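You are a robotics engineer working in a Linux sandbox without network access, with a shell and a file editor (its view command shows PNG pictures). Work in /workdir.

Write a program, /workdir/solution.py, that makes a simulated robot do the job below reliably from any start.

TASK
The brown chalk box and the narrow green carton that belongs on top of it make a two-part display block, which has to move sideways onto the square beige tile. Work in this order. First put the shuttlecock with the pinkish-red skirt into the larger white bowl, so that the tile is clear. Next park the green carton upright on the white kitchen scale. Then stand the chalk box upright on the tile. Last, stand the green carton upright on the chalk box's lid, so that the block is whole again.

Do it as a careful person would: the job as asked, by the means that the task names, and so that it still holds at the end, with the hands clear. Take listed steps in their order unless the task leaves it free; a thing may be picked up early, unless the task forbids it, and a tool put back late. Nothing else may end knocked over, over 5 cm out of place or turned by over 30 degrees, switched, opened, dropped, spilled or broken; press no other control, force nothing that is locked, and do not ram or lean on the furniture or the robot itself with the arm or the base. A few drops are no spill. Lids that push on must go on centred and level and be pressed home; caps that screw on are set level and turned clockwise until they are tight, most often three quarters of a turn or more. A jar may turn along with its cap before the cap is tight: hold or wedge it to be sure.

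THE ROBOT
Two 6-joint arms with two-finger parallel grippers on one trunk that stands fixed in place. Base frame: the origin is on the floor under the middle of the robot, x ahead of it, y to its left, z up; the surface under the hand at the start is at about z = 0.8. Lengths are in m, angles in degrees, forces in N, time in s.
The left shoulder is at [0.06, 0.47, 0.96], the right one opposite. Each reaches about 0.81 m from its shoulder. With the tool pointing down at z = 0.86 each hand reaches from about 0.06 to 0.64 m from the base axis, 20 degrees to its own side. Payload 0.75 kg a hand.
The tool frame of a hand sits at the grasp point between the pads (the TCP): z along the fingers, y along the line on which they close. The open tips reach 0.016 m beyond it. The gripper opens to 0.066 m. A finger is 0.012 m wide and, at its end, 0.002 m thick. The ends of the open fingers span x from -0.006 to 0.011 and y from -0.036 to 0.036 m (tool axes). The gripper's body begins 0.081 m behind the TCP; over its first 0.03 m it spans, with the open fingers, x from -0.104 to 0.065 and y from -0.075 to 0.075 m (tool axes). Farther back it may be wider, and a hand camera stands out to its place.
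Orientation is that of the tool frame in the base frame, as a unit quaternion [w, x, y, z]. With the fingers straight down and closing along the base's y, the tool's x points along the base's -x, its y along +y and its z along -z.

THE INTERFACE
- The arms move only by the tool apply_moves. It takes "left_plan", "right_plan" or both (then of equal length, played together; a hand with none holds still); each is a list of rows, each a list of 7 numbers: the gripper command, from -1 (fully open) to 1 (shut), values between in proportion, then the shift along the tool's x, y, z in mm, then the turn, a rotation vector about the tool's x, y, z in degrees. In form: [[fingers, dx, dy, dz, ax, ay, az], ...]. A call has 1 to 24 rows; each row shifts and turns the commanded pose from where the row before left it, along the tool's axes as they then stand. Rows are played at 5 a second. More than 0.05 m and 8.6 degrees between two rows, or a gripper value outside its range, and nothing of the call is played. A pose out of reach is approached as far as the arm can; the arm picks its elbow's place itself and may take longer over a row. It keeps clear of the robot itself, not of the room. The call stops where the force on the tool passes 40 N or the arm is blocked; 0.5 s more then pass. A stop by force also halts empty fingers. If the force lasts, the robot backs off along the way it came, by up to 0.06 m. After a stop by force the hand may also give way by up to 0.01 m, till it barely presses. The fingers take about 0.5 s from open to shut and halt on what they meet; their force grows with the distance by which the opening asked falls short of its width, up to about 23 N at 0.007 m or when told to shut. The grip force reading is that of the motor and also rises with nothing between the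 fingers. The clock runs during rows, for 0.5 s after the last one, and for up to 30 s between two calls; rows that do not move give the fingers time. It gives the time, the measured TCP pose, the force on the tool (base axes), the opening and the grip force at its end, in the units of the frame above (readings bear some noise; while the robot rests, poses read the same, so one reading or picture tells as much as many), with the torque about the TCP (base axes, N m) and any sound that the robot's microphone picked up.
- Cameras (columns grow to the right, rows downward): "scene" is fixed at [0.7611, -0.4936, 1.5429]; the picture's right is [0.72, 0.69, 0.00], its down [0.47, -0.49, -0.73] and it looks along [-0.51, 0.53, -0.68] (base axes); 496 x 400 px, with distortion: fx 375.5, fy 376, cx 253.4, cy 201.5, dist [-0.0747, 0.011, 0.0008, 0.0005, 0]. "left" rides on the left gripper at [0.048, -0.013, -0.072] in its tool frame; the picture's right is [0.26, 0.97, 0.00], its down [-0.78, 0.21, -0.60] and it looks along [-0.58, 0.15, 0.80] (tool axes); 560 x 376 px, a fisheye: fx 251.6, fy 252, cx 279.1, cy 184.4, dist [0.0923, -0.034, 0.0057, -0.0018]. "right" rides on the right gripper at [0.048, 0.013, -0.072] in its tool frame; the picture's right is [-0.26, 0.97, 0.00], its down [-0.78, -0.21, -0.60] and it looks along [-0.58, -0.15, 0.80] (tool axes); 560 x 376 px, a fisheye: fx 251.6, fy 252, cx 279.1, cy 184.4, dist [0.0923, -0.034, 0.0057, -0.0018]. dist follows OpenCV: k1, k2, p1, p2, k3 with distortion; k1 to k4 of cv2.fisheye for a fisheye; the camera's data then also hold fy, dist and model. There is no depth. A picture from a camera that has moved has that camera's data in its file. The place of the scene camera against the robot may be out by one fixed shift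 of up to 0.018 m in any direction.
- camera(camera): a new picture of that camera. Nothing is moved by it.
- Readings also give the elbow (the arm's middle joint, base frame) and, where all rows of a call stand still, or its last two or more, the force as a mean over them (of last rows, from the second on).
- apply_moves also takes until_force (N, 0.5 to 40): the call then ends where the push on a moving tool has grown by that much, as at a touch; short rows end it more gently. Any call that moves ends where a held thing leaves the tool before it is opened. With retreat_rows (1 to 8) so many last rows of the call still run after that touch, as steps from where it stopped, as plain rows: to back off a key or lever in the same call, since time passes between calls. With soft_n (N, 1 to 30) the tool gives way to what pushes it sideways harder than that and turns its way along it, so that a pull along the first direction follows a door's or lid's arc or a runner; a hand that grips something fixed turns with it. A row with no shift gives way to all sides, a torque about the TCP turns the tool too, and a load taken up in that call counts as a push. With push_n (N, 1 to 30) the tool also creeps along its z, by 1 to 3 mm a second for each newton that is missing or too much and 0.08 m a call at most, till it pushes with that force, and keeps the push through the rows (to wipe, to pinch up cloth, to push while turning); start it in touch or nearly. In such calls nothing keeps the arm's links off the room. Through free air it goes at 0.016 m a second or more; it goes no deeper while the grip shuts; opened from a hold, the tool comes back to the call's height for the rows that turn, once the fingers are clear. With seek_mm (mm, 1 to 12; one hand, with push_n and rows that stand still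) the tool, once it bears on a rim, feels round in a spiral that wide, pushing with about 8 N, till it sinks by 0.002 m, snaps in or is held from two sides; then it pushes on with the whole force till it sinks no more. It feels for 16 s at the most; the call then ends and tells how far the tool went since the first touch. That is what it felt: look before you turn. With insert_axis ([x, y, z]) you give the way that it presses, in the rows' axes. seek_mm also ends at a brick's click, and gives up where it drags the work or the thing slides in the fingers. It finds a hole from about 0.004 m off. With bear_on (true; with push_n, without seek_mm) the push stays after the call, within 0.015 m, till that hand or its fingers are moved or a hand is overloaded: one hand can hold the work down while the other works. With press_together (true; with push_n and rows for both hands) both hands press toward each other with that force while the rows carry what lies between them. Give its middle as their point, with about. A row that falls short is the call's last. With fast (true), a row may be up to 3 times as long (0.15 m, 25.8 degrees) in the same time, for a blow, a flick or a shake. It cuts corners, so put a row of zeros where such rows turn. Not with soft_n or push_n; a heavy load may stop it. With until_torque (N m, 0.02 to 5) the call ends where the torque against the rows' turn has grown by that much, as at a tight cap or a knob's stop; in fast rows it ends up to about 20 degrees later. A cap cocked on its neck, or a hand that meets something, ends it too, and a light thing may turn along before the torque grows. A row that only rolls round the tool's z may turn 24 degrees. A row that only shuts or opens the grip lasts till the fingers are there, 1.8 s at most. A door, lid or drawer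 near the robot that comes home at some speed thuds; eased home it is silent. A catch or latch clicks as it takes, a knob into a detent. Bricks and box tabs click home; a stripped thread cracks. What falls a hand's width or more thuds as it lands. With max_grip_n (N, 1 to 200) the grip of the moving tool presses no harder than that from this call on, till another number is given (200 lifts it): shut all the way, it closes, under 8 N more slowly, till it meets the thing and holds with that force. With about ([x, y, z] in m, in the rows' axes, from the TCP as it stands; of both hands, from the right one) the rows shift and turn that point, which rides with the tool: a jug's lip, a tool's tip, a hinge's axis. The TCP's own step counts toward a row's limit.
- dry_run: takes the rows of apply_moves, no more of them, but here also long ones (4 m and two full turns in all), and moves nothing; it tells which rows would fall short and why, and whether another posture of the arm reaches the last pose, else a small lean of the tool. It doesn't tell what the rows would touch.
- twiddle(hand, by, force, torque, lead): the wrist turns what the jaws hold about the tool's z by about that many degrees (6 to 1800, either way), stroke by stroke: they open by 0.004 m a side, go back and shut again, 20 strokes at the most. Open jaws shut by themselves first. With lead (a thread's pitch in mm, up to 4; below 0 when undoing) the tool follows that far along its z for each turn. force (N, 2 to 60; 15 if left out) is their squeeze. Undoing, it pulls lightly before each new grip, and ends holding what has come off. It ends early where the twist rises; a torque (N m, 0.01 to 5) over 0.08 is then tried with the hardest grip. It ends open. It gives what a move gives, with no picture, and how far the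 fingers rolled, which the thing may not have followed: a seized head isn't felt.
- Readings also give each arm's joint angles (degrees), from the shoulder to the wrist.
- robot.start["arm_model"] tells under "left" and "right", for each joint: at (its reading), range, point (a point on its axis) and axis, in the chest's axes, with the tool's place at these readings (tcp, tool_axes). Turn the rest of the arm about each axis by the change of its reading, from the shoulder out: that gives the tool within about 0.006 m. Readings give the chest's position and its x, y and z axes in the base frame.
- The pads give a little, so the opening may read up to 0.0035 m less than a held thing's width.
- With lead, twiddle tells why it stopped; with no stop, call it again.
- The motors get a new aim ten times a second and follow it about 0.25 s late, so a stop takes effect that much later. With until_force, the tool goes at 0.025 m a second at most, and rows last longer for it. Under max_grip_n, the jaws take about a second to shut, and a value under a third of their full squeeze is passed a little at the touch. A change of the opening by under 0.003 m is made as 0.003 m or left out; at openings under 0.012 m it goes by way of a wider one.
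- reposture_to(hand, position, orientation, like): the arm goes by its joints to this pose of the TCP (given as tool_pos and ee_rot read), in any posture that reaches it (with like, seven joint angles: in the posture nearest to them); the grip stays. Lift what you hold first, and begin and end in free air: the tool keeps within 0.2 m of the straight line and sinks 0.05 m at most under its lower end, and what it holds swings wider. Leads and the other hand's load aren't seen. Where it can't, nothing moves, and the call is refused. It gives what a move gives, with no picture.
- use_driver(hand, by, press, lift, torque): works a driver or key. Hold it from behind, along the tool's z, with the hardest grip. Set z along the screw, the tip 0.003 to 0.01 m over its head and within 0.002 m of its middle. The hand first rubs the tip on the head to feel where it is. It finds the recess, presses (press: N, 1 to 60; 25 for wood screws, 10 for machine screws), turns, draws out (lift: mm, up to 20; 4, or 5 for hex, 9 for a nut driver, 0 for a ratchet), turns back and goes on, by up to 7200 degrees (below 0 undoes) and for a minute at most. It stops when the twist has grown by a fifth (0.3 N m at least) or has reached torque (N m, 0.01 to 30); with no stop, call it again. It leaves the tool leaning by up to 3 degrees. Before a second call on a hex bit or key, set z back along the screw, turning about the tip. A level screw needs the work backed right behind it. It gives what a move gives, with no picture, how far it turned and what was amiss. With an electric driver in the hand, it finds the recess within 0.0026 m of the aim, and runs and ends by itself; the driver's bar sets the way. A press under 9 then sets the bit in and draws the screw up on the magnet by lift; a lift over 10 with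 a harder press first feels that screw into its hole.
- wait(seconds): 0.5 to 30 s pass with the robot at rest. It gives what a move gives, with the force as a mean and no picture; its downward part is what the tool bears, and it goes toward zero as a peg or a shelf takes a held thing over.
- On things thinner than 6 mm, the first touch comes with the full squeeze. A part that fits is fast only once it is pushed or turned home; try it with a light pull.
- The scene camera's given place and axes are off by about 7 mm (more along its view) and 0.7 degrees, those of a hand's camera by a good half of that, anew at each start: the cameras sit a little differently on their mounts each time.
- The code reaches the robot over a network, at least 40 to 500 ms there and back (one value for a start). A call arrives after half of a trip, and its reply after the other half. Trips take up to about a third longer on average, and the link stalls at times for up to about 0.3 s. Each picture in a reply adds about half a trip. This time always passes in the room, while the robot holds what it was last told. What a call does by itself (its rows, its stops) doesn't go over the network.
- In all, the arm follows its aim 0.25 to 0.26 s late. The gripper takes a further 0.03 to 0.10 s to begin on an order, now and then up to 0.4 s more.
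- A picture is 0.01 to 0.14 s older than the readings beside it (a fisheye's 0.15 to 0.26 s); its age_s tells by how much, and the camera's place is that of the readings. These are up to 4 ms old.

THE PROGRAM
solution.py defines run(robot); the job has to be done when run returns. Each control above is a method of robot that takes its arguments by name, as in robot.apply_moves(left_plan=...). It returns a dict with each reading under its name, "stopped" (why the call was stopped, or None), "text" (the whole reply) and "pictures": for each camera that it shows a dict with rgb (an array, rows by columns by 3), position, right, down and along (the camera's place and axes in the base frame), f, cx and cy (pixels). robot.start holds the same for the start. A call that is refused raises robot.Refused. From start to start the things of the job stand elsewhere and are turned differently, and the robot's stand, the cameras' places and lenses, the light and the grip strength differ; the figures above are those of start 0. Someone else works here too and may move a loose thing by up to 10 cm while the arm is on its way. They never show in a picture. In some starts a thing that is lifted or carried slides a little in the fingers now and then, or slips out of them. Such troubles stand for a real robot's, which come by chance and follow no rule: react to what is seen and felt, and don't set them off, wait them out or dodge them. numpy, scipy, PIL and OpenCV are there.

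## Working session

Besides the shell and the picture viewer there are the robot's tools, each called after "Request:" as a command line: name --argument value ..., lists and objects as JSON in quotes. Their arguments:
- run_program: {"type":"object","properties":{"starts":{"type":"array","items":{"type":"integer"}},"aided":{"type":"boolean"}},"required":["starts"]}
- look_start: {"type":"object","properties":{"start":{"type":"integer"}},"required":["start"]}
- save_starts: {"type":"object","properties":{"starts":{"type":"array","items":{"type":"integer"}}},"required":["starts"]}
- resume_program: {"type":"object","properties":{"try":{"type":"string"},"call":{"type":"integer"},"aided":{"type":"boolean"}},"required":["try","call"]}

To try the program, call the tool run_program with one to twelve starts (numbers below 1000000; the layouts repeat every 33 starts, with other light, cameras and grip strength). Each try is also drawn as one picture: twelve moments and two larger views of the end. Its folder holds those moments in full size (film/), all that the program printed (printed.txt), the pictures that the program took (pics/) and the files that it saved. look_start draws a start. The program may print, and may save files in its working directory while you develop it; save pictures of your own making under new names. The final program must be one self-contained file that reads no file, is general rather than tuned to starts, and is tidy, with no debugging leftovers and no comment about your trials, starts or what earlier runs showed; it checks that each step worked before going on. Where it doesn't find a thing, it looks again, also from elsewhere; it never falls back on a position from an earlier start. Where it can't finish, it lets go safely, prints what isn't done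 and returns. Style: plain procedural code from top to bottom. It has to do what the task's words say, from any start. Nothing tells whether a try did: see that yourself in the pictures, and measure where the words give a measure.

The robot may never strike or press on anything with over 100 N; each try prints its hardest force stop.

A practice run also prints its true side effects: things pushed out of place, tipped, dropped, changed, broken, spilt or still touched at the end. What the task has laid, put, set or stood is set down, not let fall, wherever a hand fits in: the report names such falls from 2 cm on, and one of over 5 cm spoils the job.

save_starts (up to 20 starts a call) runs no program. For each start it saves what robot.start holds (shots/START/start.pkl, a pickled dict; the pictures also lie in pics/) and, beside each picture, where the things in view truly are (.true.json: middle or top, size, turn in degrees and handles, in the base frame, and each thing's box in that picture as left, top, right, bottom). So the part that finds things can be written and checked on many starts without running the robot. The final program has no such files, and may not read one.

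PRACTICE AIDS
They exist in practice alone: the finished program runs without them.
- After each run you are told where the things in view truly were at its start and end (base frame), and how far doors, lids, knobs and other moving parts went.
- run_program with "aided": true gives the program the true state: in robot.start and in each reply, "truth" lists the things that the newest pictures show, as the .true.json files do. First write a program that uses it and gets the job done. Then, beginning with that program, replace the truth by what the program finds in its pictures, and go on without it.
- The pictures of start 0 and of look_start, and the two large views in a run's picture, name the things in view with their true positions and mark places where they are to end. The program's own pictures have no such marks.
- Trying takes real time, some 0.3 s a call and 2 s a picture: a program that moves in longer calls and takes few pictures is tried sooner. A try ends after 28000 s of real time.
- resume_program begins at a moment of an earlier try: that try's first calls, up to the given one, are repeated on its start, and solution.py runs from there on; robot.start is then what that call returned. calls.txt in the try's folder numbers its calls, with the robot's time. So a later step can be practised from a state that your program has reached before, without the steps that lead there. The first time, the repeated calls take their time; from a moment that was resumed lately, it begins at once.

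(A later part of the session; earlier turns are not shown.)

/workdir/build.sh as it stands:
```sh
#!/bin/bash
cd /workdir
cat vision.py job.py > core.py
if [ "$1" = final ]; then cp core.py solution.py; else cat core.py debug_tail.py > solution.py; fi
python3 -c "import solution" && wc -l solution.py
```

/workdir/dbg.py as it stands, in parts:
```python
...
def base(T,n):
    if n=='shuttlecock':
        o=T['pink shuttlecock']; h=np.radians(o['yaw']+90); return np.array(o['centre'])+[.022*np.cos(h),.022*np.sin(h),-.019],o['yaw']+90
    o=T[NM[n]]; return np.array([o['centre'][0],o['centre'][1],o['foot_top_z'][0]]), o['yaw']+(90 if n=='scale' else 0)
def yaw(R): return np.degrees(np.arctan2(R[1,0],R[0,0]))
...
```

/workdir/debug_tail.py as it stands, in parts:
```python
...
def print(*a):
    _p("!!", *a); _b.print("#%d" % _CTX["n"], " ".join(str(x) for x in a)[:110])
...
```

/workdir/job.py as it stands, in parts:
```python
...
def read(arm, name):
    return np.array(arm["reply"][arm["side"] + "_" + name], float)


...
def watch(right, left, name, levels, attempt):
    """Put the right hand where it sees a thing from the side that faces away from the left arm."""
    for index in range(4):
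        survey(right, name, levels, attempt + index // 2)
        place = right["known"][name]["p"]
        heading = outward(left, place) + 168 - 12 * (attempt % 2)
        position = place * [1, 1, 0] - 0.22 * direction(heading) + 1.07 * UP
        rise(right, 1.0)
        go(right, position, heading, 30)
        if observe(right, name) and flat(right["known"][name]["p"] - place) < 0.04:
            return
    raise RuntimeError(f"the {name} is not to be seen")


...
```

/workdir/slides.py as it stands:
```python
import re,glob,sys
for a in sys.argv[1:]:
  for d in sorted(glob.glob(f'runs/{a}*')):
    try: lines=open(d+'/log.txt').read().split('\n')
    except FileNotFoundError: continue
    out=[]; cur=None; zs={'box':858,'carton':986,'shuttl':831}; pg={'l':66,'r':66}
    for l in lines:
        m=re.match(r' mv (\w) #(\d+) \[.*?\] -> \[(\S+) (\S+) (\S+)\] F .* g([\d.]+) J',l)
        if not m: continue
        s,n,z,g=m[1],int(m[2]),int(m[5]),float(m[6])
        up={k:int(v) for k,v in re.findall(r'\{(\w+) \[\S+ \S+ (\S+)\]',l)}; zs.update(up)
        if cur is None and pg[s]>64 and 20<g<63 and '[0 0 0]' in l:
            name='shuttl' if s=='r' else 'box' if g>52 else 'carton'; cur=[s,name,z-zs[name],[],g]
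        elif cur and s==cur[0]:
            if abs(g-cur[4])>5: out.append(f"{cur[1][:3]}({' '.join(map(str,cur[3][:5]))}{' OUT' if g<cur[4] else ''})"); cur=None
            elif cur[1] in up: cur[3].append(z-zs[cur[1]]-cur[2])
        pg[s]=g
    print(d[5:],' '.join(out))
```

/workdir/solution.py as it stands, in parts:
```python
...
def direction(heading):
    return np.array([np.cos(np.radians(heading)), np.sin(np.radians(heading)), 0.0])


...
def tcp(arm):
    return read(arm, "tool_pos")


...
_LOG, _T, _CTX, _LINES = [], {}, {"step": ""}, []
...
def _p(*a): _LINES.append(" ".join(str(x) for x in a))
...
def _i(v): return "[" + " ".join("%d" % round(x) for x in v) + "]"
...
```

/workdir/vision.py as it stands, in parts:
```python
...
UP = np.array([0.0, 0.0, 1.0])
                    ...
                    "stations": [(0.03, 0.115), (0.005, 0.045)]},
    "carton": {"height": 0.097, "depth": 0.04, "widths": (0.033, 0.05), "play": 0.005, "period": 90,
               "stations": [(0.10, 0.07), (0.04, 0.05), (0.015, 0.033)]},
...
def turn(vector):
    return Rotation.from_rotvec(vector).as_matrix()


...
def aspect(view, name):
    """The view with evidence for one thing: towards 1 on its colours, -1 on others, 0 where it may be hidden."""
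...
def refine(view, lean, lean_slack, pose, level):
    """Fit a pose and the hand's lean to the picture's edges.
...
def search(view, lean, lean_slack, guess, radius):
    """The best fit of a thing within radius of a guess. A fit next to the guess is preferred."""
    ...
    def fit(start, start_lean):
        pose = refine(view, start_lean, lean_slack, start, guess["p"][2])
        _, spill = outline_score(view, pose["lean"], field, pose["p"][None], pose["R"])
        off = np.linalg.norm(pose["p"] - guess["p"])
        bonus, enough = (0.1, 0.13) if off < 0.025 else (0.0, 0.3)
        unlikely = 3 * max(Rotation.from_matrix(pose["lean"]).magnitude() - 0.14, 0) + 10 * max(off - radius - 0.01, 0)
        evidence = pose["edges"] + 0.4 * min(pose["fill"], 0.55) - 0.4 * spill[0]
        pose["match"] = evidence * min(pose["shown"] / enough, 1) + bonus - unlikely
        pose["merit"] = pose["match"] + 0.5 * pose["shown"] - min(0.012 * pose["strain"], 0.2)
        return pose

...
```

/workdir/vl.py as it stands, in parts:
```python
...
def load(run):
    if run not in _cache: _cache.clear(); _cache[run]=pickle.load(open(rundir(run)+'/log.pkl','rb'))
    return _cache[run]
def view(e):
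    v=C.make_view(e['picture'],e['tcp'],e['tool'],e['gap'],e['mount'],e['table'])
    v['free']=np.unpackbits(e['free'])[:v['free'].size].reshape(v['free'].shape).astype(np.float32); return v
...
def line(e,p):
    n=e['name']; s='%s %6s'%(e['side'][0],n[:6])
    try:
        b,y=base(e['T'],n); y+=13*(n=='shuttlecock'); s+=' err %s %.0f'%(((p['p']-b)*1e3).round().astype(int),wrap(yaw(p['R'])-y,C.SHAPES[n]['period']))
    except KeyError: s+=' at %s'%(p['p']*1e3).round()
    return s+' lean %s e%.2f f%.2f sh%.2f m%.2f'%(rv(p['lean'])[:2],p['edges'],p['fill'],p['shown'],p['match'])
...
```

```bash
cd /workdir && python3 slides.py 011; grep -h REJECTED runs/011*/log.txt | cut -c1-150; grep -n "FIND\|!!" runs/011_start34/log.txt | tail -24 | cut -c1-150; tail -32 runs/011_start34/log.txt | grep " mv" | sed 's/J \[[^]]*\]//' | cut -c1-130
```

```text
011_start12 shu(-1 -1 -1 -1 0) car(0 -1 13 13 10) box(-1 0 0 -13 -13) car(-1 -1 -2 -16 -15)
011_start17 shu(-1 -1 -2 -2 -3) car(-1 -1 -1 -1 3) box(0 0 0 0 0) car(0 0 0 -1 -1)
011_start19 shu(-1 0 0 0 -1) car(0 0 3 2 4) box(0 0 0 -1 -1) car(2 2 3 5 9)
011_start33 shu(-1 0 0 0 0) car(0 0 0 3 3) box(0 0 -1 -3 -3) car(0 0 -1 -7 -7)
011_start34 shu(-1 -2 -2 -1 0) car(0 0 7 8 7) box(0 0 0 2 2) car(1 0 -1 -8 -8)
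011_start35 shu(-1 0 -1 -1 -3) car(0 0 -2 -2 -2) box(0 -1 0 -1 0) car(1 1 1 3 4)
FIND 13 l r0.12 lean [ 3.4 -3.7] scale [398 319 800] -175/0 e0.52 f0.03 sh0.12 m0.59 err [-2 -31 0] 5 REJECTED
FIND 14 l r0.12 lean [ 1.3 -2.3] scale [350 296 805] -179/0 e0.94 f0.62 sh0.05 m0.56 err [0 -4 5] 1 REJECTED
FIND 16 l r0.12 lean [ 1.7 -1.8] scale [349 295 804] 0/0 e0.92 f0.88 sh0.06 m0.66 err [-1 -5 4] 0 REJECTED
104:FIND 29 l r0.12 lean [-0.3 -3.1] box [426 108 798] 172/0 e0.82 f0.37 sh0.60 m1.07 err [2 9 -2] 2 
106:FIND 30 l r0.12 lean [-0.3 -3. ] box [426 108 798] 173/0 e0.93 f0.39 sh0.62 m1.19 err [2 9 -2] 3 
108:FIND 31 l r0.12 lean [-0.6 -3. ] box [426 107 798] 173/0 e0.95 f0.33 sh0.61 m1.18 err [2 8 -2] 3 
119:FIND 32 r r0.06 lean [-3.  -1.4] box [351 30 893] 113/2 e0.90 f0.84 sh1.00 m1.12 err [35 9 4] -7 
120:FIND 33 r r0.12 lean [-3.  -1.6] tile [371 -67 795] 85/0 e0.97 f0.65 sh1.00 m1.29 err [21 13 -5] -5 
122:FIND 34 r r0.03 lean [-3.  -1.6] box [357 -64 863] 111/2 e0.99 f0.94 sh1.00 m1.31 err [25 9 6] -6 
123:FIND 35 r r0.12 lean [-3.1 -1.6] tile [371 -67 794] 175/0 e0.97 f0.88 sh0.63 m1.29 err [21 13 -6] -5 
125:FIND 36 r r0.03 lean [-3.1 -1.6] box [368 -68 844] 112/2 e0.96 f0.93 sh1.00 m1.28 err [26 7 4] -6 
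126:FIND 37 r r0.12 lean [-3.2 -1.6] tile [370 -66 793] 175/0 e0.96 f0.83 sh0.46 m1.28 err [20 14 -7] -5 
145:FIND 38 r r0.12 lean [-3.2 -1.2] box [371 -72 815] 112/0 e0.99 f0.93 sh1.00 m1.31 err [22 8 3] -6 
147:FIND 39 r r0.12 lean [-2.9 -0.9] box [371 -73 816] 112/0 e0.99 f0.94 sh1.00 m1.31 err [22 7 4] -6 
149:FIND 40 l r0.12 lean [ 3.  -1.2] carton [376 286 823] 108/0 e0.97 f0.91 sh1.00 m1.29 err [1 -4 5] -1 
151:FIND 41 l r0.12 lean [ 3.5 -0.9] carton [379 288 827] 108/0 e0.92 f0.85 sh0.68 m1.24 err [4 -2 9] -1 
153:FIND 42 l r0.12 lean [ 2.8 -1.2] carton [379 289 827] 109/0 e0.90 f0.87 sh0.60 m1.22 err [4 -1 9] 0 
163:FIND 43 r r0.06 lean [-3.  -0.9] carton [346 25 1024] 111/2 e0.95 f0.97 sh1.00 m1.17 err [34 8 5] -1 
164:FIND 44 r r0.12 lean [-3.  -0.8] box [370 -73 817] 112/0 e0.99 f0.92 sh1.00 m1.31 err [21 7 5] -6 
166:FIND 45 r r0.03 lean [-3.  -0.8] carton [359 -78 978] 113/2 e0.93 f0.98 sh1.00 m1.25 err [24 5 7] 1 
167:FIND 46 r r0.12 lean [-3.1 -0.7] box [370 -74 817] 112/0 e0.99 f0.94 sh0.99 m1.31 err [21 6 5] -6 
169:FIND 47 r r0.03 lean [-3.1 -0.7] carton [358 -37 978] 14/2 e0.99 f0.98 sh1.00 m1.18 err [14 43 9] 82 
170:FIND 48 r r0.12 lean [-3.2 -0.6] box [370 -74 817] 112/0 e1.00 f0.95 sh1.00 m1.32 err [21 6 5] -6 
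172:FIND 49 r r0.03 lean [-3.1 -0.6] carton [372 -82 973] 14/2 e1.00 f0.98 sh1.00 m1.28 err [12 36 9] 81 
173:FIND 50 r r0.12 lean [-3.2 -0.7] box [370 -74 817] 112/0 e0.99 f0.86 sh0.95 m1.31 err [21 6 5] -6 
190:FIND 51 r r0.12 lean [-2.9 -1.3] carton [368 -78 932] 17/0 e1.00 f0.96 sh1.00 m1.29 err [10 36 2] 85 
191:!! Done.
 mv l #154 [0 0 15] -> [378 290 974] F [0 -1 -11] g38.6  N13  {carton [371 291 939] -72/0}
 mv l #155 [0 0 132] -> [382 291 1106] F [1 -1 -10] g38.6  N13  {carton [379 290 1072] -71/0}
 mv l #156 [-65 -269 -1] -> [314 24 1116] F [-8 13 -7] g38.6  N13  {carton [312 17 1089] -68/4}
 mv l #158 [24 -98 -50] -> [340 -74 1067] F [-10 18 -7] g38.6  N13  {carton [335 -83 1040] -68/4}
 mv l #160 [12 4 -3] -> [349 -71 1065] F [-9 14 -4] g38.6  N12  {carton [344 -80 1039] -68/4}
 mv l #162 [12 -37 -3] -> [365 -108 1060] F [-13 23 -8] g38.6  N13  {carton [360 -118 1034] -67/4}
 mv l #164 [-2 7 -4] -> [363 -106 1043] F [11 -20 5] g38.6  N13  {carton [358 -115 1017] -68/3}
 mv l #165 [0 0 -4] -> [363 -106 1038] F [11 -20 4] g38.6  N13  {carton [358 -114 1012] -68/3}
 mv l #166 [0 0 -4] -> [363 -106 1034] F [11 -19 4] g38.6  N13  {carton [358 -114 1008] -68/3}
 mv l #167 [0 0 -4] -> [363 -106 1032] F [10 -18 4] g38.6  N13  {carton [357 -114 1005] -68/3}
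 mv l #168 [0 0 -4] -> [363 -106 1027] F [11 -19 4] g38.6  N13  {carton [357 -114 1001] -68/3}
 mv l #169 [0 0 -4] -> [363 -106 1026] F [12 -20 6] g38.6  N13 
 mv l #170 [0 0 -4] -> [363 -106 1025] F [12 -22 7] g38.4  N14 
 mv l #171 [0 0 -4] -> [363 -106 1025] F [12 -21 8] g38.4  N12 
 mv l #172 [0 0 -4] -> [364 -106 1024] F [13 -21 9] g38.4  N13 
 mv l #173 [0 0 -4] -> [364 -106 1024] F [12 -21 10] g38.4  N13 
 mv l #174 [0 0 -4] -> [364 -106 1024] F [10 -19 11] g38.4  N13 
 mv l #175 [0 0 3] -> [364 -106 1024] F [7 -11 6] g38.4  N12 
 mv l #176 [0 0 0] -> [362 -104 1019] F [5 -7 5] g66.0  N0 
 mv l #177 [-26 70 67] -> [336 -39 1072] F [10 -19 2] g66.0  N0 
 mv l #178 [0 0 40] -> [335 -36 1106] F [-1 0 -10] g66.0  N0 
 mv l #179 [-103 190 0] -> [232 152 1123] F [5 -11 6] g66.0  N0 
```

```bash
cd /workdir && BOX=150,0,400,376 python3 vl.py 4 1.35 34:45,47,49,51
```

```text
34 45 r carton err [24  5  7] 1 lean [-3.  -0.8] e0.93 f0.98 sh1.00 m1.25
34 47 r carton err [14 43  9] 82 lean [-3.1 -0.7] e0.99 f0.98 sh1.00 m1.18
34 49 r carton err [12 36  9] 81 lean [-3.1 -0.6] e1.00 f0.98 sh1.00 m1.28
34 51 r carton err [10 36  2] 85 lean [-2.9 -1.3] e1.00 f0.96 sh1.00 m1.29
```

View /workdir/v/a.png

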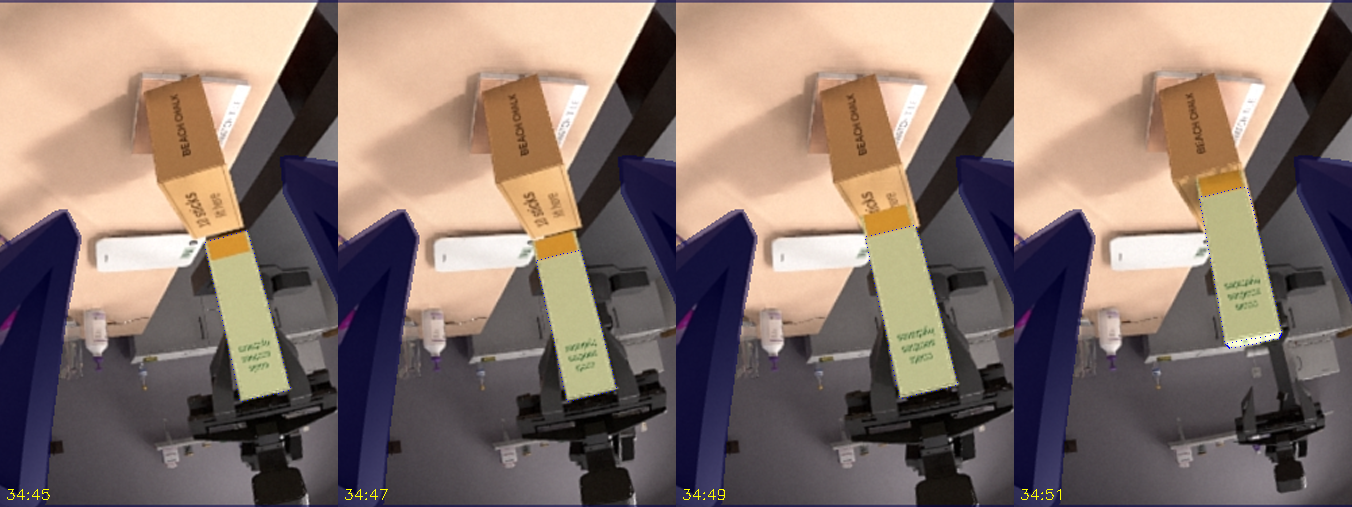

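```bash
cd /workdir && cat > ex5.py <<'EOF'
from vl import *
L=load('011_start34')
for i in (45,47):
    e=L[i]; v=C.aspect(view(e),e['name']); print('guess',e['guess']['p']*1e3,yaw(e['guess']['R']))
    q=L[45]['pose']; b0=base(L[45]['T'],'carton')[0]; b=base(e['T'],'carton')[0]
    g=dict(e['guess'],p=q['p']+b-b0)
    p=C.refine(v,e['lean'],e['slack'],g,g['p'][2]); p['match']=0; print('  refine',line(e,p),p['strain'])
    for d in (0,.018,.036,.054):
        p=C.search(v,e['lean'],e['slack'],dict(g,p=g['p']-d*C.UP),e['radius']); print(i,d,line(e,p),'merit %.2f'%p['merit'],'strain %.1f'%p['strain'])
EOF
python3 ex5.py; BOX=200,220,340,345 python3 vl.py 2 4 34:45,47 > /dev/null
```

```text
guess [371.9 -72.7 975.4] 112.34776643674412
  refine r carton err [24  5  7] 1 lean [-3.  -0.8] e0.92 f0.98 sh1.00 m0.00 0.42902721737758914
45 0 r carton err [24  6  7] 1 lean [-3.  -0.7] e0.93 f0.98 sh1.00 m1.25 merit 1.74 strain 0.4
45 0.018 r carton err [27  6  6] -7 lean [-3.1 -0.8] e0.92 f0.98 sh1.00 m1.24 merit 1.71 strain 2.6
45 0.036 r carton err [ 24  11 -23] 1 lean [-3.  -0.8] e0.72 f0.70 sh1.00 m0.97 merit 1.46 strain 0.8
45 0.054 r carton err [ 28  10 -35] -7 lean [-3.  -0.8] e0.68 f0.45 sh1.00 m0.91 merit 1.39 strain 1.6
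guess [367.1 -74.6 976. ] 112.05352844007713
  refine r carton err [21  2  7] 8 lean [-3.1 -0.7] e0.62 f0.81 sh1.00 m0.00 0.16671167361217884
47 0 r carton err [14 43  9] 82 lean [-3.1 -0.7] e0.99 f0.98 sh1.00 m1.18 merit 1.67 strain 0.3
47 0.018 r carton err [19 17  1] -0 lean [-3.2 -0.7] e0.84 f0.98 sh1.00 m1.16 merit 1.63 strain 2.5
47 0.036 r carton err [ 23   8 -19] -1 lean [-3.1 -0.7] e0.70 f0.71 sh1.00 m0.96 merit 1.45 strain 0.8
47 0.054 r carton err [ 23   6 -35] -1 lean [-3.1 -0.7] e0.66 f0.44 sh1.00 m0.90 merit 1.39 strain 1.1
```

View /workdir/v/a.png

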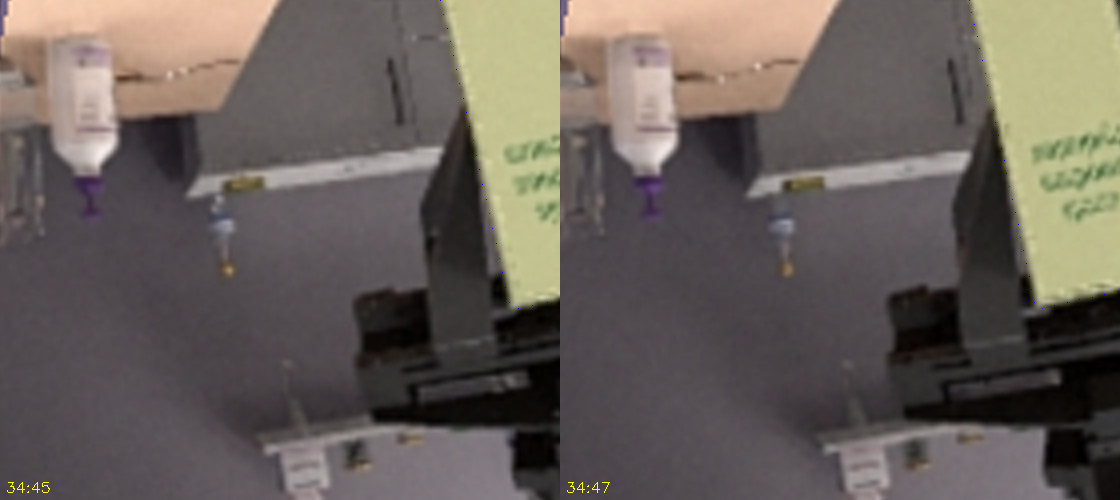

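```bash
cd /workdir && python3 - <<'EOF'
def sub(s,a,b):
    assert s.count(a)==1,(s.count(a),a); return s.replace(a,b)
s=open('job.py').read()
s=sub(s,'+ 168 - 12 * (attempt % 2)','+ 148 - 12 * (attempt % 2)')
open('job.py','w').write(s)
s=open('vision.py').read()
s=sub(s,'''        evidence = pose["edges"]''','''        unlikely += guess.get("held", False) and abs(pose["R"][:, 0] @ guess["R"][:, 0]) < 0.8
        evidence = pose["edges"]''')
open('vision.py','w').write(s)
EOF
./build.sh; cat > fin.py <<'EOF'
"""fin.py runs: observer errors relative to the support, and final offsets"""
import re,glob,sys,numpy as np
for a in sys.argv[1:]:
  for d in sorted(glob.glob(f'runs/{a}*')):
    t=open(d+'/log.txt').read(); out=[]
    F=[(m[1],m[2],float(m[3]),np.array(m[4].split(),float),int(m[5]),'REJ' in m[6]) for m in re.finditer(r'FIND \d+ r r(\S+) lean \[.*?\] (\w+) .* m(\S+) err \[(.*?)\] (\S+)(.*)',t)]
    for a,b in zip(F,F[1:]):
        if a[0] in('0.03','0.06'): out.append('%s%s m%.2f/%.2f'%(a[1][0],(a[3]-b[3]).astype(int).tolist(),a[2],b[2])+' REJ'*(a[5] or b[5]))
    print(d[5:],' '.join(out).replace(', ',' '))
EOF
python3 fin.py 011
```

```text
945 solution.py
011_start12 b[7 -6 10] m1.28/1.31 b[9 -7 13] m1.12/1.31 c[6 0 2] m1.32/1.32 c[4 -3 2] m1.30/1.31
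011_start17 b[0 -2 8] m1.19/1.30 b[3 -1 7] m1.07/1.25 c[2 -2 -2] m1.26/1.22 c[-1 1 0] m1.13/1.21
011_start19 b[2 10 -3] m1.12/1.29 b[1 4 1] m1.05/1.28 c[3 -2 1] m1.25/1.05 c[5 0 1] m1.23/1.06
011_start33 b[5 1 4] m1.10/1.31 b[7 1 5] m1.10/1.31 c[1 -8 0] m1.32/1.18 c[0 -3 2] m1.28/1.17
011_start34 b[14 -4 9] m1.12/1.29 b[4 -4 12] m1.31/1.29 b[6 -7 11] m1.28/1.28 c[13 1 0] m1.17/1.31 c[3 -1 2] m1.25/1.31 c[-7 37 4] m1.18/1.32 c[-9 30 4] m1.28/1.31
011_start35 b[6 0 6] m1.20/1.31 b[10 -2 9] m1.07/1.29 c[5 2 -1] m1.27/1.25 c[0 2 1] m1.25/1.24
```

Request:
run_program --starts '[34,36,37,38,39,40]' --aided true

```text
start 34: the program ran to its end; ended at 233 s after 175 calls; force stops 0; side effects: none; picture: runs/012_start34/film.png
truly, at the start (base frame, m): pink shuttlecock middle [0.311, -0.112, 0.831], turned -84.0 degrees; mixing bowl middle [0.326, -0.369, 0.834], turned -43.0 degrees; gel carton middle [0.424, 0.099, 0.986], turned -10.0 degrees; kitchen scale pan top [0.368, 0.3, 0.818], turned -90.0 degrees; chalk box middle [0.424, 0.099, 0.858], turned -10.0 degrees; swatch tile middle [0.35, -0.08, 0.806], turned -90.0 degrees; chalk box lid middle [0.424, 0.098, 0.918], turned to -0.0 degrees (shut 0.0, open 170.0); gel carton lid middle [0.424, 0.098, 1.055], turned to -0.0 degrees (shut 0.0, open 170.0); kitchen scale tare button middle [0.264, 0.245, 0.819], slid to -0.0 (shut 0.0, open 0.002); kitchen scale middle [0.35, 0.3, 0.809], turned -90.0 degrees
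truly, at the end (base frame, m): pink shuttlecock middle [0.331, -0.367, 0.838], turned -107.0 degrees; mixing bowl middle [0.326, -0.369, 0.834], turned -43.0 degrees; gel carton middle [0.352, -0.091, 0.998], turned -69.0 degrees; kitchen scale pan top [0.368, 0.3, 0.818], turned -90.0 degrees; chalk box middle [0.349, -0.093, 0.87], turned -63.0 degrees; swatch tile middle [0.35, -0.081, 0.806], turned -90.0 degrees; chalk box lid middle [0.348, -0.093, 0.93], turned to -0.0 degrees (shut 0.0, open 170.0); gel carton lid middle [0.351, -0.091, 1.067], turned to -0.0 degrees (shut 0.0, open 170.0); kitchen scale tare button middle [0.264, 0.245, 0.819], slid to -0.0 (shut 0.0, open 0.002); kitchen scale middle [0.35, 0.3, 0.809], turned -90.0 degrees; lid middle [0.305, -0.62, 0.848], turned -90.0 degrees; blue shuttlecock middle [0.654, -0.418, 0.821], turned 25.0 degrees; aloe gel jar middle [0.305, -0.62, 0.825], turned -90.0 degrees
truly, parts that move: chalk box lid turns from 0 (shut) to 170 (open) degrees: -0 at the start, -0 to -0 on the way, -0 at the end; gel carton lid turns from 0 (shut) to 170 (open) degrees: -0 at the start, -0 to -0 on the way, -0 at the end; kitchen scale tare button slides from 0 (shut) to 2 (open) mm: -0 at the start, -0 to -0 on the way, -0 at the end
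#175 Done.

start 36: the program ran to its end; ended at 242 s after 153 calls; force stops 0; side effects: none; picture: runs/012_start36/film.png
truly, at the start (base frame, m): pink shuttlecock middle [0.311, -0.062, 0.831], turned -84.0 degrees; mixing bowl middle [0.363, -0.219, 0.834], turned -7.0 degrees; gel carton middle [0.327, 0.165, 0.986], turned -12.0 degrees; kitchen scale pan top [0.368, 0.35, 0.818], turned -90.0 degrees; chalk box middle [0.327, 0.165, 0.858], turned -12.0 degrees; swatch tile middle [0.35, -0.03, 0.806], turned -90.0 degrees; chalk box lid middle [0.327, 0.165, 0.918], turned to -0.0 degrees (shut 0.0, open 170.0); gel carton lid middle [0.327, 0.165, 1.055], turned to -0.0 degrees (shut 0.0, open 170.0); kitchen scale middle [0.35, 0.35, 0.809], turned -90.0 degrees; kitchen scale tare button middle [0.264, 0.295, 0.819], slid to -0.0 (shut 0.0, open 0.002)
truly, at the end (base frame, m): pink shuttlecock middle [0.366, -0.218, 0.838], turned -109.0 degrees; mixing bowl middle [0.363, -0.219, 0.834], turned -7.0 degrees; gel carton middle [0.354, -0.037, 0.998], turned -60.0 degrees; kitchen scale pan top [0.368, 0.35, 0.818], turned -90.0 degrees; chalk box middle [0.351, -0.037, 0.87], turned -61.0 degrees; swatch tile middle [0.35, -0.031, 0.806], turned -90.0 degrees; chalk box lid middle [0.351, -0.038, 0.93], turned to -0.0 degrees (shut 0.0, open 170.0); gel carton lid middle [0.353, -0.037, 1.067], turned to -0.0 degrees (shut 0.0, open 170.0); kitchen scale tare button middle [0.264, 0.295, 0.819], slid to -0.0 (shut 0.0, open 0.002); kitchen scale middle [0.35, 0.35, 0.809], turned -90.0 degrees; blue shuttlecock middle [0.655, -0.368, 0.821], turned 25.0 degrees
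truly, parts that move: chalk box lid turns from 0 (shut) to 170 (open) degrees: -0 at the start, -0 to -0 on the way, -0 at the end; gel carton lid turns from 0 (shut) to 170 (open) degrees: -0 at the start, -0 to -0 on the way, -0 at the end; kitchen scale tare button slides from 0 (shut) to 2 (open) mm: -0 at the start, -0 to -0 on the way, -0 at the end
#153 Done.

start 37: the program ran to its end; ended at 221 s after 162 calls; force stops 0; side effects: none; picture: runs/012_start37/film.png
truly, at the start (base frame, m): pink shuttlecock middle [0.311, -0.062, 0.831], turned -84.0 degrees; mixing bowl middle [0.341, -0.275, 0.834], turned 89.0 degrees; gel carton middle [0.361, 0.113, 0.986], turned -169.0 degrees; kitchen scale pan top [0.368, 0.35, 0.818], turned -90.0 degrees; chalk box middle [0.361, 0.113, 0.858], turned -169.0 degrees; swatch tile middle [0.35, -0.03, 0.806], turned -90.0 degrees; chalk box lid middle [0.361, 0.113, 0.918], turned to -0.0 degrees (shut 0.0, open 170.0); gel carton lid middle [0.361, 0.113, 1.055], turned to -0.0 degrees (shut 0.0, open 170.0); kitchen scale tare button middle [0.264, 0.295, 0.819], slid to -0.0 (shut 0.0, open 0.002); kitchen scale middle [0.35, 0.35, 0.809], turned -90.0 degrees
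truly, at the end (base frame, m): pink shuttlecock middle [0.347, -0.278, 0.838], turned -126.0 degrees; mixing bowl middle [0.341, -0.275, 0.834], turned 89.0 degrees; gel carton middle [0.362, -0.038, 0.998], turned -147.0 degrees; kitchen scale pan top [0.368, 0.35, 0.818], turned -90.0 degrees; chalk box middle [0.354, -0.038, 0.87], turned 118.0 degrees; swatch tile middle [0.35, -0.03, 0.806], turned -90.0 degrees; chalk box lid middle [0.354, -0.038, 0.93], turned to -0.0 degrees (shut 0.0, open 170.0); gel carton lid middle [0.361, -0.037, 1.067], turned to -0.0 degrees (shut 0.0, open 170.0); kitchen scale tare button middle [0.264, 0.295, 0.819], slid to -0.0 (shut 0.0, open 0.002); kitchen scale middle [0.35, 0.35, 0.809], turned -90.0 degrees; lid middle [0.305, -0.57, 0.848], turned -90.0 degrees; blue shuttlecock middle [0.654, -0.368, 0.821], turned 25.0 degrees
truly, parts that move: chalk box lid turns from 0 (shut) to 170 (open) degrees: -0 at the start, -0 to -0 on the way, -0 at the end; gel carton lid turns from 0 (shut) to 170 (open) degrees: -0 at the start, -0 to -0 on the way, -0 at the end; kitchen scale tare button slides from 0 (shut) to 2 (open) mm: -0 at the start, -0 to -0 on the way, -0 at the end
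#162 Done.

start 38: the program ran to its end; ended at 238 s after 143 calls; force stops 0; side effects: none; picture: runs/012_start38/film.png
truly, at the start (base frame, m): pink shuttlecock middle [0.361, -0.012, 0.831], turned -84.0 degrees; mixing bowl middle [0.464, -0.2, 0.834], turned -87.0 degrees; gel carton middle [0.381, 0.195, 0.986], turned 42.0 degrees; kitchen scale pan top [0.418, 0.4, 0.818], turned -90.0 degrees; chalk box middle [0.381, 0.195, 0.858], turned 42.0 degrees; swatch tile middle [0.4, 0.02, 0.806], turned -90.0 degrees; chalk box lid middle [0.381, 0.195, 0.918], turned to -0.0 degrees (shut 0.0, open 170.0); gel carton lid middle [0.381, 0.195, 1.055], turned to -0.0 degrees (shut 0.0, open 170.0); lid middle [0.355, -0.52, 0.848], turned -90.0 degrees; aloe gel jar middle [0.355, -0.52, 0.825], turned -90.0 degrees; kitchen scale tare button middle [0.314, 0.345, 0.819], slid to -0.0 (shut 0.0, open 0.002); kitchen scale middle [0.4, 0.4, 0.809], turned -90.0 degrees; makeup brush middle [0.37, -0.68, 0.816], turned -70.0 degrees
truly, at the end (base frame, m): pink shuttlecock middle [0.465, -0.203, 0.838], turned -115.0 degrees; mixing bowl middle [0.464, -0.2, 0.834], turned -87.0 degrees; gel carton middle [0.402, 0.017, 0.998], turned 32.0 degrees; kitchen scale pan top [0.418, 0.4, 0.818], turned -90.0 degrees; chalk box middle [0.401, 0.017, 0.87], turned -58.0 degrees; swatch tile middle [0.4, 0.02, 0.806], turned -90.0 degrees; chalk box lid middle [0.4, 0.017, 0.93], turned to -0.0 degrees (shut 0.0, open 170.0); gel carton lid middle [0.402, 0.017, 1.067], turned to -0.0 degrees (shut 0.0, open 170.0); kitchen scale tare button middle [0.314, 0.345, 0.819], slid to -0.0 (shut 0.0, open 0.002); lid middle [0.355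, -0.52, 0.848], turned -90.0 degrees; blue shuttlecock middle [0.705, -0.318, 0.821], turned 25.0 degrees; aloe gel jar middle [0.355, -0.52, 0.825], turned -90.0 degrees; kitchen scale middle [0.4, 0.4, 0.809], turned -90.0 degrees
truly, parts that move: chalk box lid turns from 0 (shut) to 170 (open) degrees: -0 at the start, -0 to 0.3 on the way, -0 at the end; gel carton lid turns from 0 (shut) to 170 (open) degrees: -0 at the start, -0 to -0 on the way, -0 at the end; kitchen scale tare button slides from 0 (shut) to 2 (open) mm: -0 at the start, -0 to -0 on the way, -0 at the end
#143 Done.

start 39: the program ran to its end; ended at 213 s after 151 calls; force stops 0; side effects: none; picture: runs/012_start39/film.png
truly, at the start (base frame, m): pink shuttlecock middle [0.311, -0.012, 0.831], turned -84.0 degrees; mixing bowl middle [0.442, -0.197, 0.834], turned -4.0 degrees; gel carton middle [0.453, 0.16, 0.986], turned -94.0 degrees; kitchen scale pan top [0.368, 0.4, 0.818], turned -90.0 degrees; chalk box middle [0.453, 0.16, 0.858], turned -94.0 degrees; swatch tile middle [0.35, 0.02, 0.806], turned -90.0 degrees; chalk box lid middle [0.453, 0.16, 0.918], turned to -0.0 degrees (shut 0.0, open 170.0); gel carton lid middle [0.453, 0.16, 1.055], turned to -0.0 degrees (shut 0.0, open 170.0); kitchen scale tare button middle [0.264, 0.345, 0.819], slid to -0.0 (shut 0.0, open 0.002); kitchen scale middle [0.35, 0.4, 0.809], turned -90.0 degrees
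truly, at the end (base frame, m): pink shuttlecock middle [0.445, -0.195, 0.838], turned -105.0 degrees; mixing bowl middle [0.442, -0.197, 0.834], turned -4.0 degrees; gel carton middle [0.353, 0.013, 0.998], turned -147.0 degrees; kitchen scale pan top [0.368, 0.4, 0.818], turned -90.0 degrees; chalk box middle [0.351, 0.011, 0.87], turned -57.0 degrees; swatch tile middle [0.35, 0.02, 0.806], turned -90.0 degrees; chalk box lid middle [0.351, 0.011, 0.93], turned to -0.0 degrees (shut 0.0, open 170.0); gel carton lid middle [0.352, 0.014, 1.067], turned to -0.0 degrees (shut 0.0, open 170.0); kitchen scale tare button middle [0.264, 0.345, 0.819], slid to -0.0 (shut 0.0, open 0.002); lid middle [0.305, -0.52, 0.848], turned -90.0 degrees; blue shuttlecock middle [0.654, -0.318, 0.821], turned 25.0 degrees; aloe gel jar middle [0.305, -0.52, 0.825], turned -90.0 degrees; kitchen scale middle [0.35, 0.4, 0.809], turned -90.0 degrees
truly, parts that move: chalk box lid turns from 0 (shut) to 170 (open) degrees: -0 at the start, -0 to -0 on the way, -0 at the end; gel carton lid turns from 0 (shut) to 170 (open) degrees: -0 at the start, -0 to -0 on the way, -0 at the end; kitchen scale tare button slides from 0 (shut) to 2 (open) mm: -0 at the start, -0 to -0 on the way, -0 at the end
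#151 Done.

start 40: the program ran to its end; ended at 229 s after 158 calls; force stops 0; side effects: none; picture: runs/012_start40/film.png
truly, at the start (base frame, m): pink shuttlecock middle [0.311, -0.062, 0.831], turned -84.0 degrees; mixing bowl middle [0.41, -0.227, 0.834], turned -51.0 degrees; gel carton middle [0.406, 0.117, 0.986], turned 151.0 degrees; kitchen scale pan top [0.368, 0.35, 0.818], turned -90.0 degrees; chalk box middle [0.406, 0.117, 0.858], turned 151.0 degrees; swatch tile middle [0.35, -0.03, 0.806], turned -90.0 degrees; chalk box lid middle [0.406, 0.117, 0.918], turned to -0.0 degrees (shut 0.0, open 170.0); gel carton lid middle [0.406, 0.117, 1.055], turned to -0.0 degrees (shut 0.0, open 170.0); kitchen scale tare button middle [0.264, 0.295, 0.819], slid to -0.0 (shut 0.0, open 0.002); kitchen scale middle [0.35, 0.35, 0.809], turned -90.0 degrees
truly, at the end (base frame, m): pink shuttlecock middle [0.415, -0.224, 0.838], turned -104.0 degrees; mixing bowl middle [0.41, -0.227, 0.834], turned -51.0 degrees; gel carton middle [0.355, -0.033, 0.998], turned 122.0 degrees; kitchen scale pan top [0.368, 0.35, 0.818], turned -90.0 degrees; chalk box middle [0.35, -0.035, 0.87], turned 121.0 degrees; swatch tile middle [0.35, -0.03, 0.806], turned -90.0 degrees; chalk box lid middle [0.35, -0.035, 0.93], turned to -0.0 degrees (shut 0.0, open 170.0); gel carton lid middle [0.355, -0.033, 1.067], turned to -0.0 degrees (shut 0.0, open 170.0); kitchen scale tare button middle [0.264, 0.295, 0.819], slid to -0.0 (shut 0.0, open 0.002); lid middle [0.305, -0.57, 0.848], turned -90.0 degrees; aloe gel jar middle [0.305, -0.57, 0.825], turned -90.0 degrees; blue shuttlecock middle [0.654, -0.368, 0.821], turned 25.0 degrees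; kitchen scale middle [0.35, 0.35, 0.809], turned -90.0 degrees
truly, parts that move: chalk box lid turns from 0 (shut) to 170 (open) degrees: -0 at the start, -0 to -0 on the way, -0 at the end; gel carton lid turns from 0 (shut) to 170 (open) degrees: -0 at the start, -0 to -0 on the way, -0 at the end; kitchen scale tare button slides from 0 (shut) to 2 (open) mm: -0 at the start, -0 to -0 on the way, -0 at the end
#158 Done.
```

```bash
cd /workdir && python3 slides.py 012; python3 fin.py 012; grep REJECTED runs/012*/log.txt | cut -c6-160; python3 st.py 012 | sed 's/np.float64//g' | cut -c1-150; grep -c "FIND.* l .*box" runs/012*/log.txt
```

```text
012_start34 shu(0 -1 0 0 0) car(-1 -1 6 6 6) box(0 -1 -1 2 1) car(-1 0 -2 -10 -11)
012_start36 shu(-1 -1 0 0 -2) car(-1 -1 -1 5 5) box(-1 -1 -1 2 4) car(3 3 4 -1 -1)
012_start37 shu(-1 0 -1 0 1) car(-1 -1 0 0 -1) box(-1 0 0 4 4) car(4 4 6 1 2)
012_start38 shu(-2 -1 -1 -2 -3) car(36 36 36 37 37) box(30 30 30 37 38) car(0 0 1 -2 -2)
012_start39 shu(-1 -1 -1 -2 -3) car(0 -1 1 0 1) box(0 1 0 -1 0) car(1 2 1 1 1)
012_start40 shu(-1 -1 -1 -1 -1) car(-1 -1 -4 -4 -4) box(0 0 0 -1 -2) car(27 26 26 30 29)
012_start34 b[23 7 -1] m0.95/1.31 b[7 10 -3] m1.11/1.29 b[4 7 1] m1.10/1.30 c[10 -4 4] m1.03/1.21 c[0 -4 4] m1.18/1.19 c[1 -5 5] m1.18/1.17
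012_start36 b[-3 3 3] m1.19/1.30 b[1 5 1] m1.14/1.29 c[-1 -6 4] m1.04/1.18 c[1 -2 4] m1.17/1.19
012_start37 b[-12 -7 7] m1.07/1.31 b[-2 -1 6] m1.14/1.30 b[-2 -1 5] m1.14/1.31 c[-9 -11 1] m1.24/1.22 c[-2 -3 3] m1.19/1.21
012_start38 b[-4 -2 6] m1.27/1.12 b[-1 -1 3] m1.19/1.31 c[2 -7 4] m1.25/1.18 c[4 0 4] m1.20/1.18
012_start39 b[-1 4 6] m1.18/1.31 b[1 3 2] m1.18/1.31 c[0 -3 3] m1.22/1.21 c[-1 -2 6] m1.20/1.20
012_start40 b[-4 -2 4] m1.15/1.31 b[1 -1 4] m1.16/1.30 c[-3 -4 0] m1.21/1.22 c[-2 -2 1] m1.20/1.21
012_start37/log.txt:FIND 6 r r0.12 lean [1.8 1.9] bowl [345 -277 799] 8/0 e0.92 f0.86 sh0.06 m0.65 err [4 -2 -1] 0 REJECTED
bowl 27 true m [0.65, 1.21, 1.29] false [] least 0.85
     012_start37:6 r0.12 r   bowl err [ 4 -2 -1] 0 lean [1.8 1.9] e0.92 f0.86 sh0.06 m0.65
box 61 true m [0.75, 1.02, 1.19] false [] least 0.7
     012_start34:20 r0.12 l    box err [ 3 11 -1] 2 lean [ 0.3 -3.3] e0.71 f0.10 sh0.74 m0.75
box* 13 true m [1.07, 1.11, 1.15] false [(0.95)] least 0.7
     012_start34:26 r0.06 r    box err [50 12  0] -19 lean [-3.3 -1.6] e0.75 f0.86 sh1.00 m0.95
carton 49 true m [0.94, 1.05, 1.25] false [] least 0.75
carton* 13 true m [1.03, 1.07, 1.2] false [] least 0.75
scale 24 true m [0.91, 1.17, 1.22] false [] least 0.7
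shuttlecock 19 true m [1.02, 1.05, 1.08] false [(1.1)] least 0.75
     012_start37:1 r0.24 r shuttl err [-34  34  -2] 7 lean [3.  5.7] e0.88 f0.96 sh1.00 m1.10
tile 21 true m [1.12, 1.17, 1.3] false [] least 0.97
runs/012_start34/log.txt:7
runs/012_start36/log.txt:6
runs/012_start37/log.txt:6
runs/012_start38/log.txt:5
runs/012_start39/log.txt:5
runs/012_start40/log.txt:7
```

```bash
cd /workdir && python3 - <<'EOF'
def sub(s,a,b):
    assert s.count(a)==1,(s.count(a),a); return s.replace(a,b)
s=open('vision.py').read()
s=sub(s,'"carton": {"height": 0.097, "depth": 0.04,','"carton": {"height": 0.082, "depth": 0.055,')
open('vision.py','w').write(s)
EOF
cat > inject.py <<'EOF'

# fault injection: falsify what is remembered, as if the thing had been moved after it was seen
_remember, _RNG, _CNT = remember, None, {}
def remember(arm, name, pose):
    global _RNG
    if _RNG is None:
        _RNG = np.random.default_rng(int(abs(tcp(arm)).sum() * 1e5))
        _CTX["when"] = {"shuttlecock": [_RNG.integers(1, 3)], "bowl": [_RNG.integers(1, 3)], "scale": [_RNG.integers(1, 3)],
                        "carton": [_RNG.integers(1, 3), _RNG.integers(8, 11)], "box": [_RNG.integers(2, 4), _RNG.integers(11, 14)], "tile": [_RNG.integers(1, 4)]}
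    _remember(arm, name, pose)
    _CNT[name] = _CNT.get(name, 0) + 1
    _CTX.setdefault("pending", {})
    if _CNT[name] in _CTX["when"][name]: _CTX["pending"][name] = True
_go = go
def go(arm, position, heading, tilt, step=0.025):
    # the arm goes to where the thing "was": shift both the goal and the memory
    import inspect
    frames = [f for f in inspect.stack()[1:4] if f.function in ("home_in", "hover", "stand_on", "watch")]
    if frames:
        f = frames[0]; name = f.frame.f_locals["support" if f.function == "stand_on" else "name"]
        if _CTX.get("pending", {}).pop(name, False):
            d = _RNG.uniform(0.05, 0.1) * direction(_RNG.uniform(0, 360)); a = _RNG.uniform(-30, 30)
            old = arm["known"][name]; arm["known"][name] = dict(old, p=old["p"] + d, R=turn(UP * np.radians(a)) @ old["R"])
            position = position + d
            import ctypes
            for var in ("point", "before", "place"):
                if var in f.frame.f_locals and f.function != "hover":
                    f.frame.f_locals[var] = f.frame.f_locals[var] + d
                    ctypes.pythonapi.PyFrame_LocalsToFast(ctypes.py_object(f.frame), ctypes.c_int(0))
            _p("INJECT", f.function, name, _i(d * 1e3), round(a))
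    _go(arm, position, heading, tilt, step)
EOF
./build.sh && cat inject.py >> solution.py && python3 -c "import solution,sys; print(sys.version)"
```

```text
945 solution.py
3.13.15 (main, Aug  5 2026, 12:25:43) [GCC 15.3.0]
```

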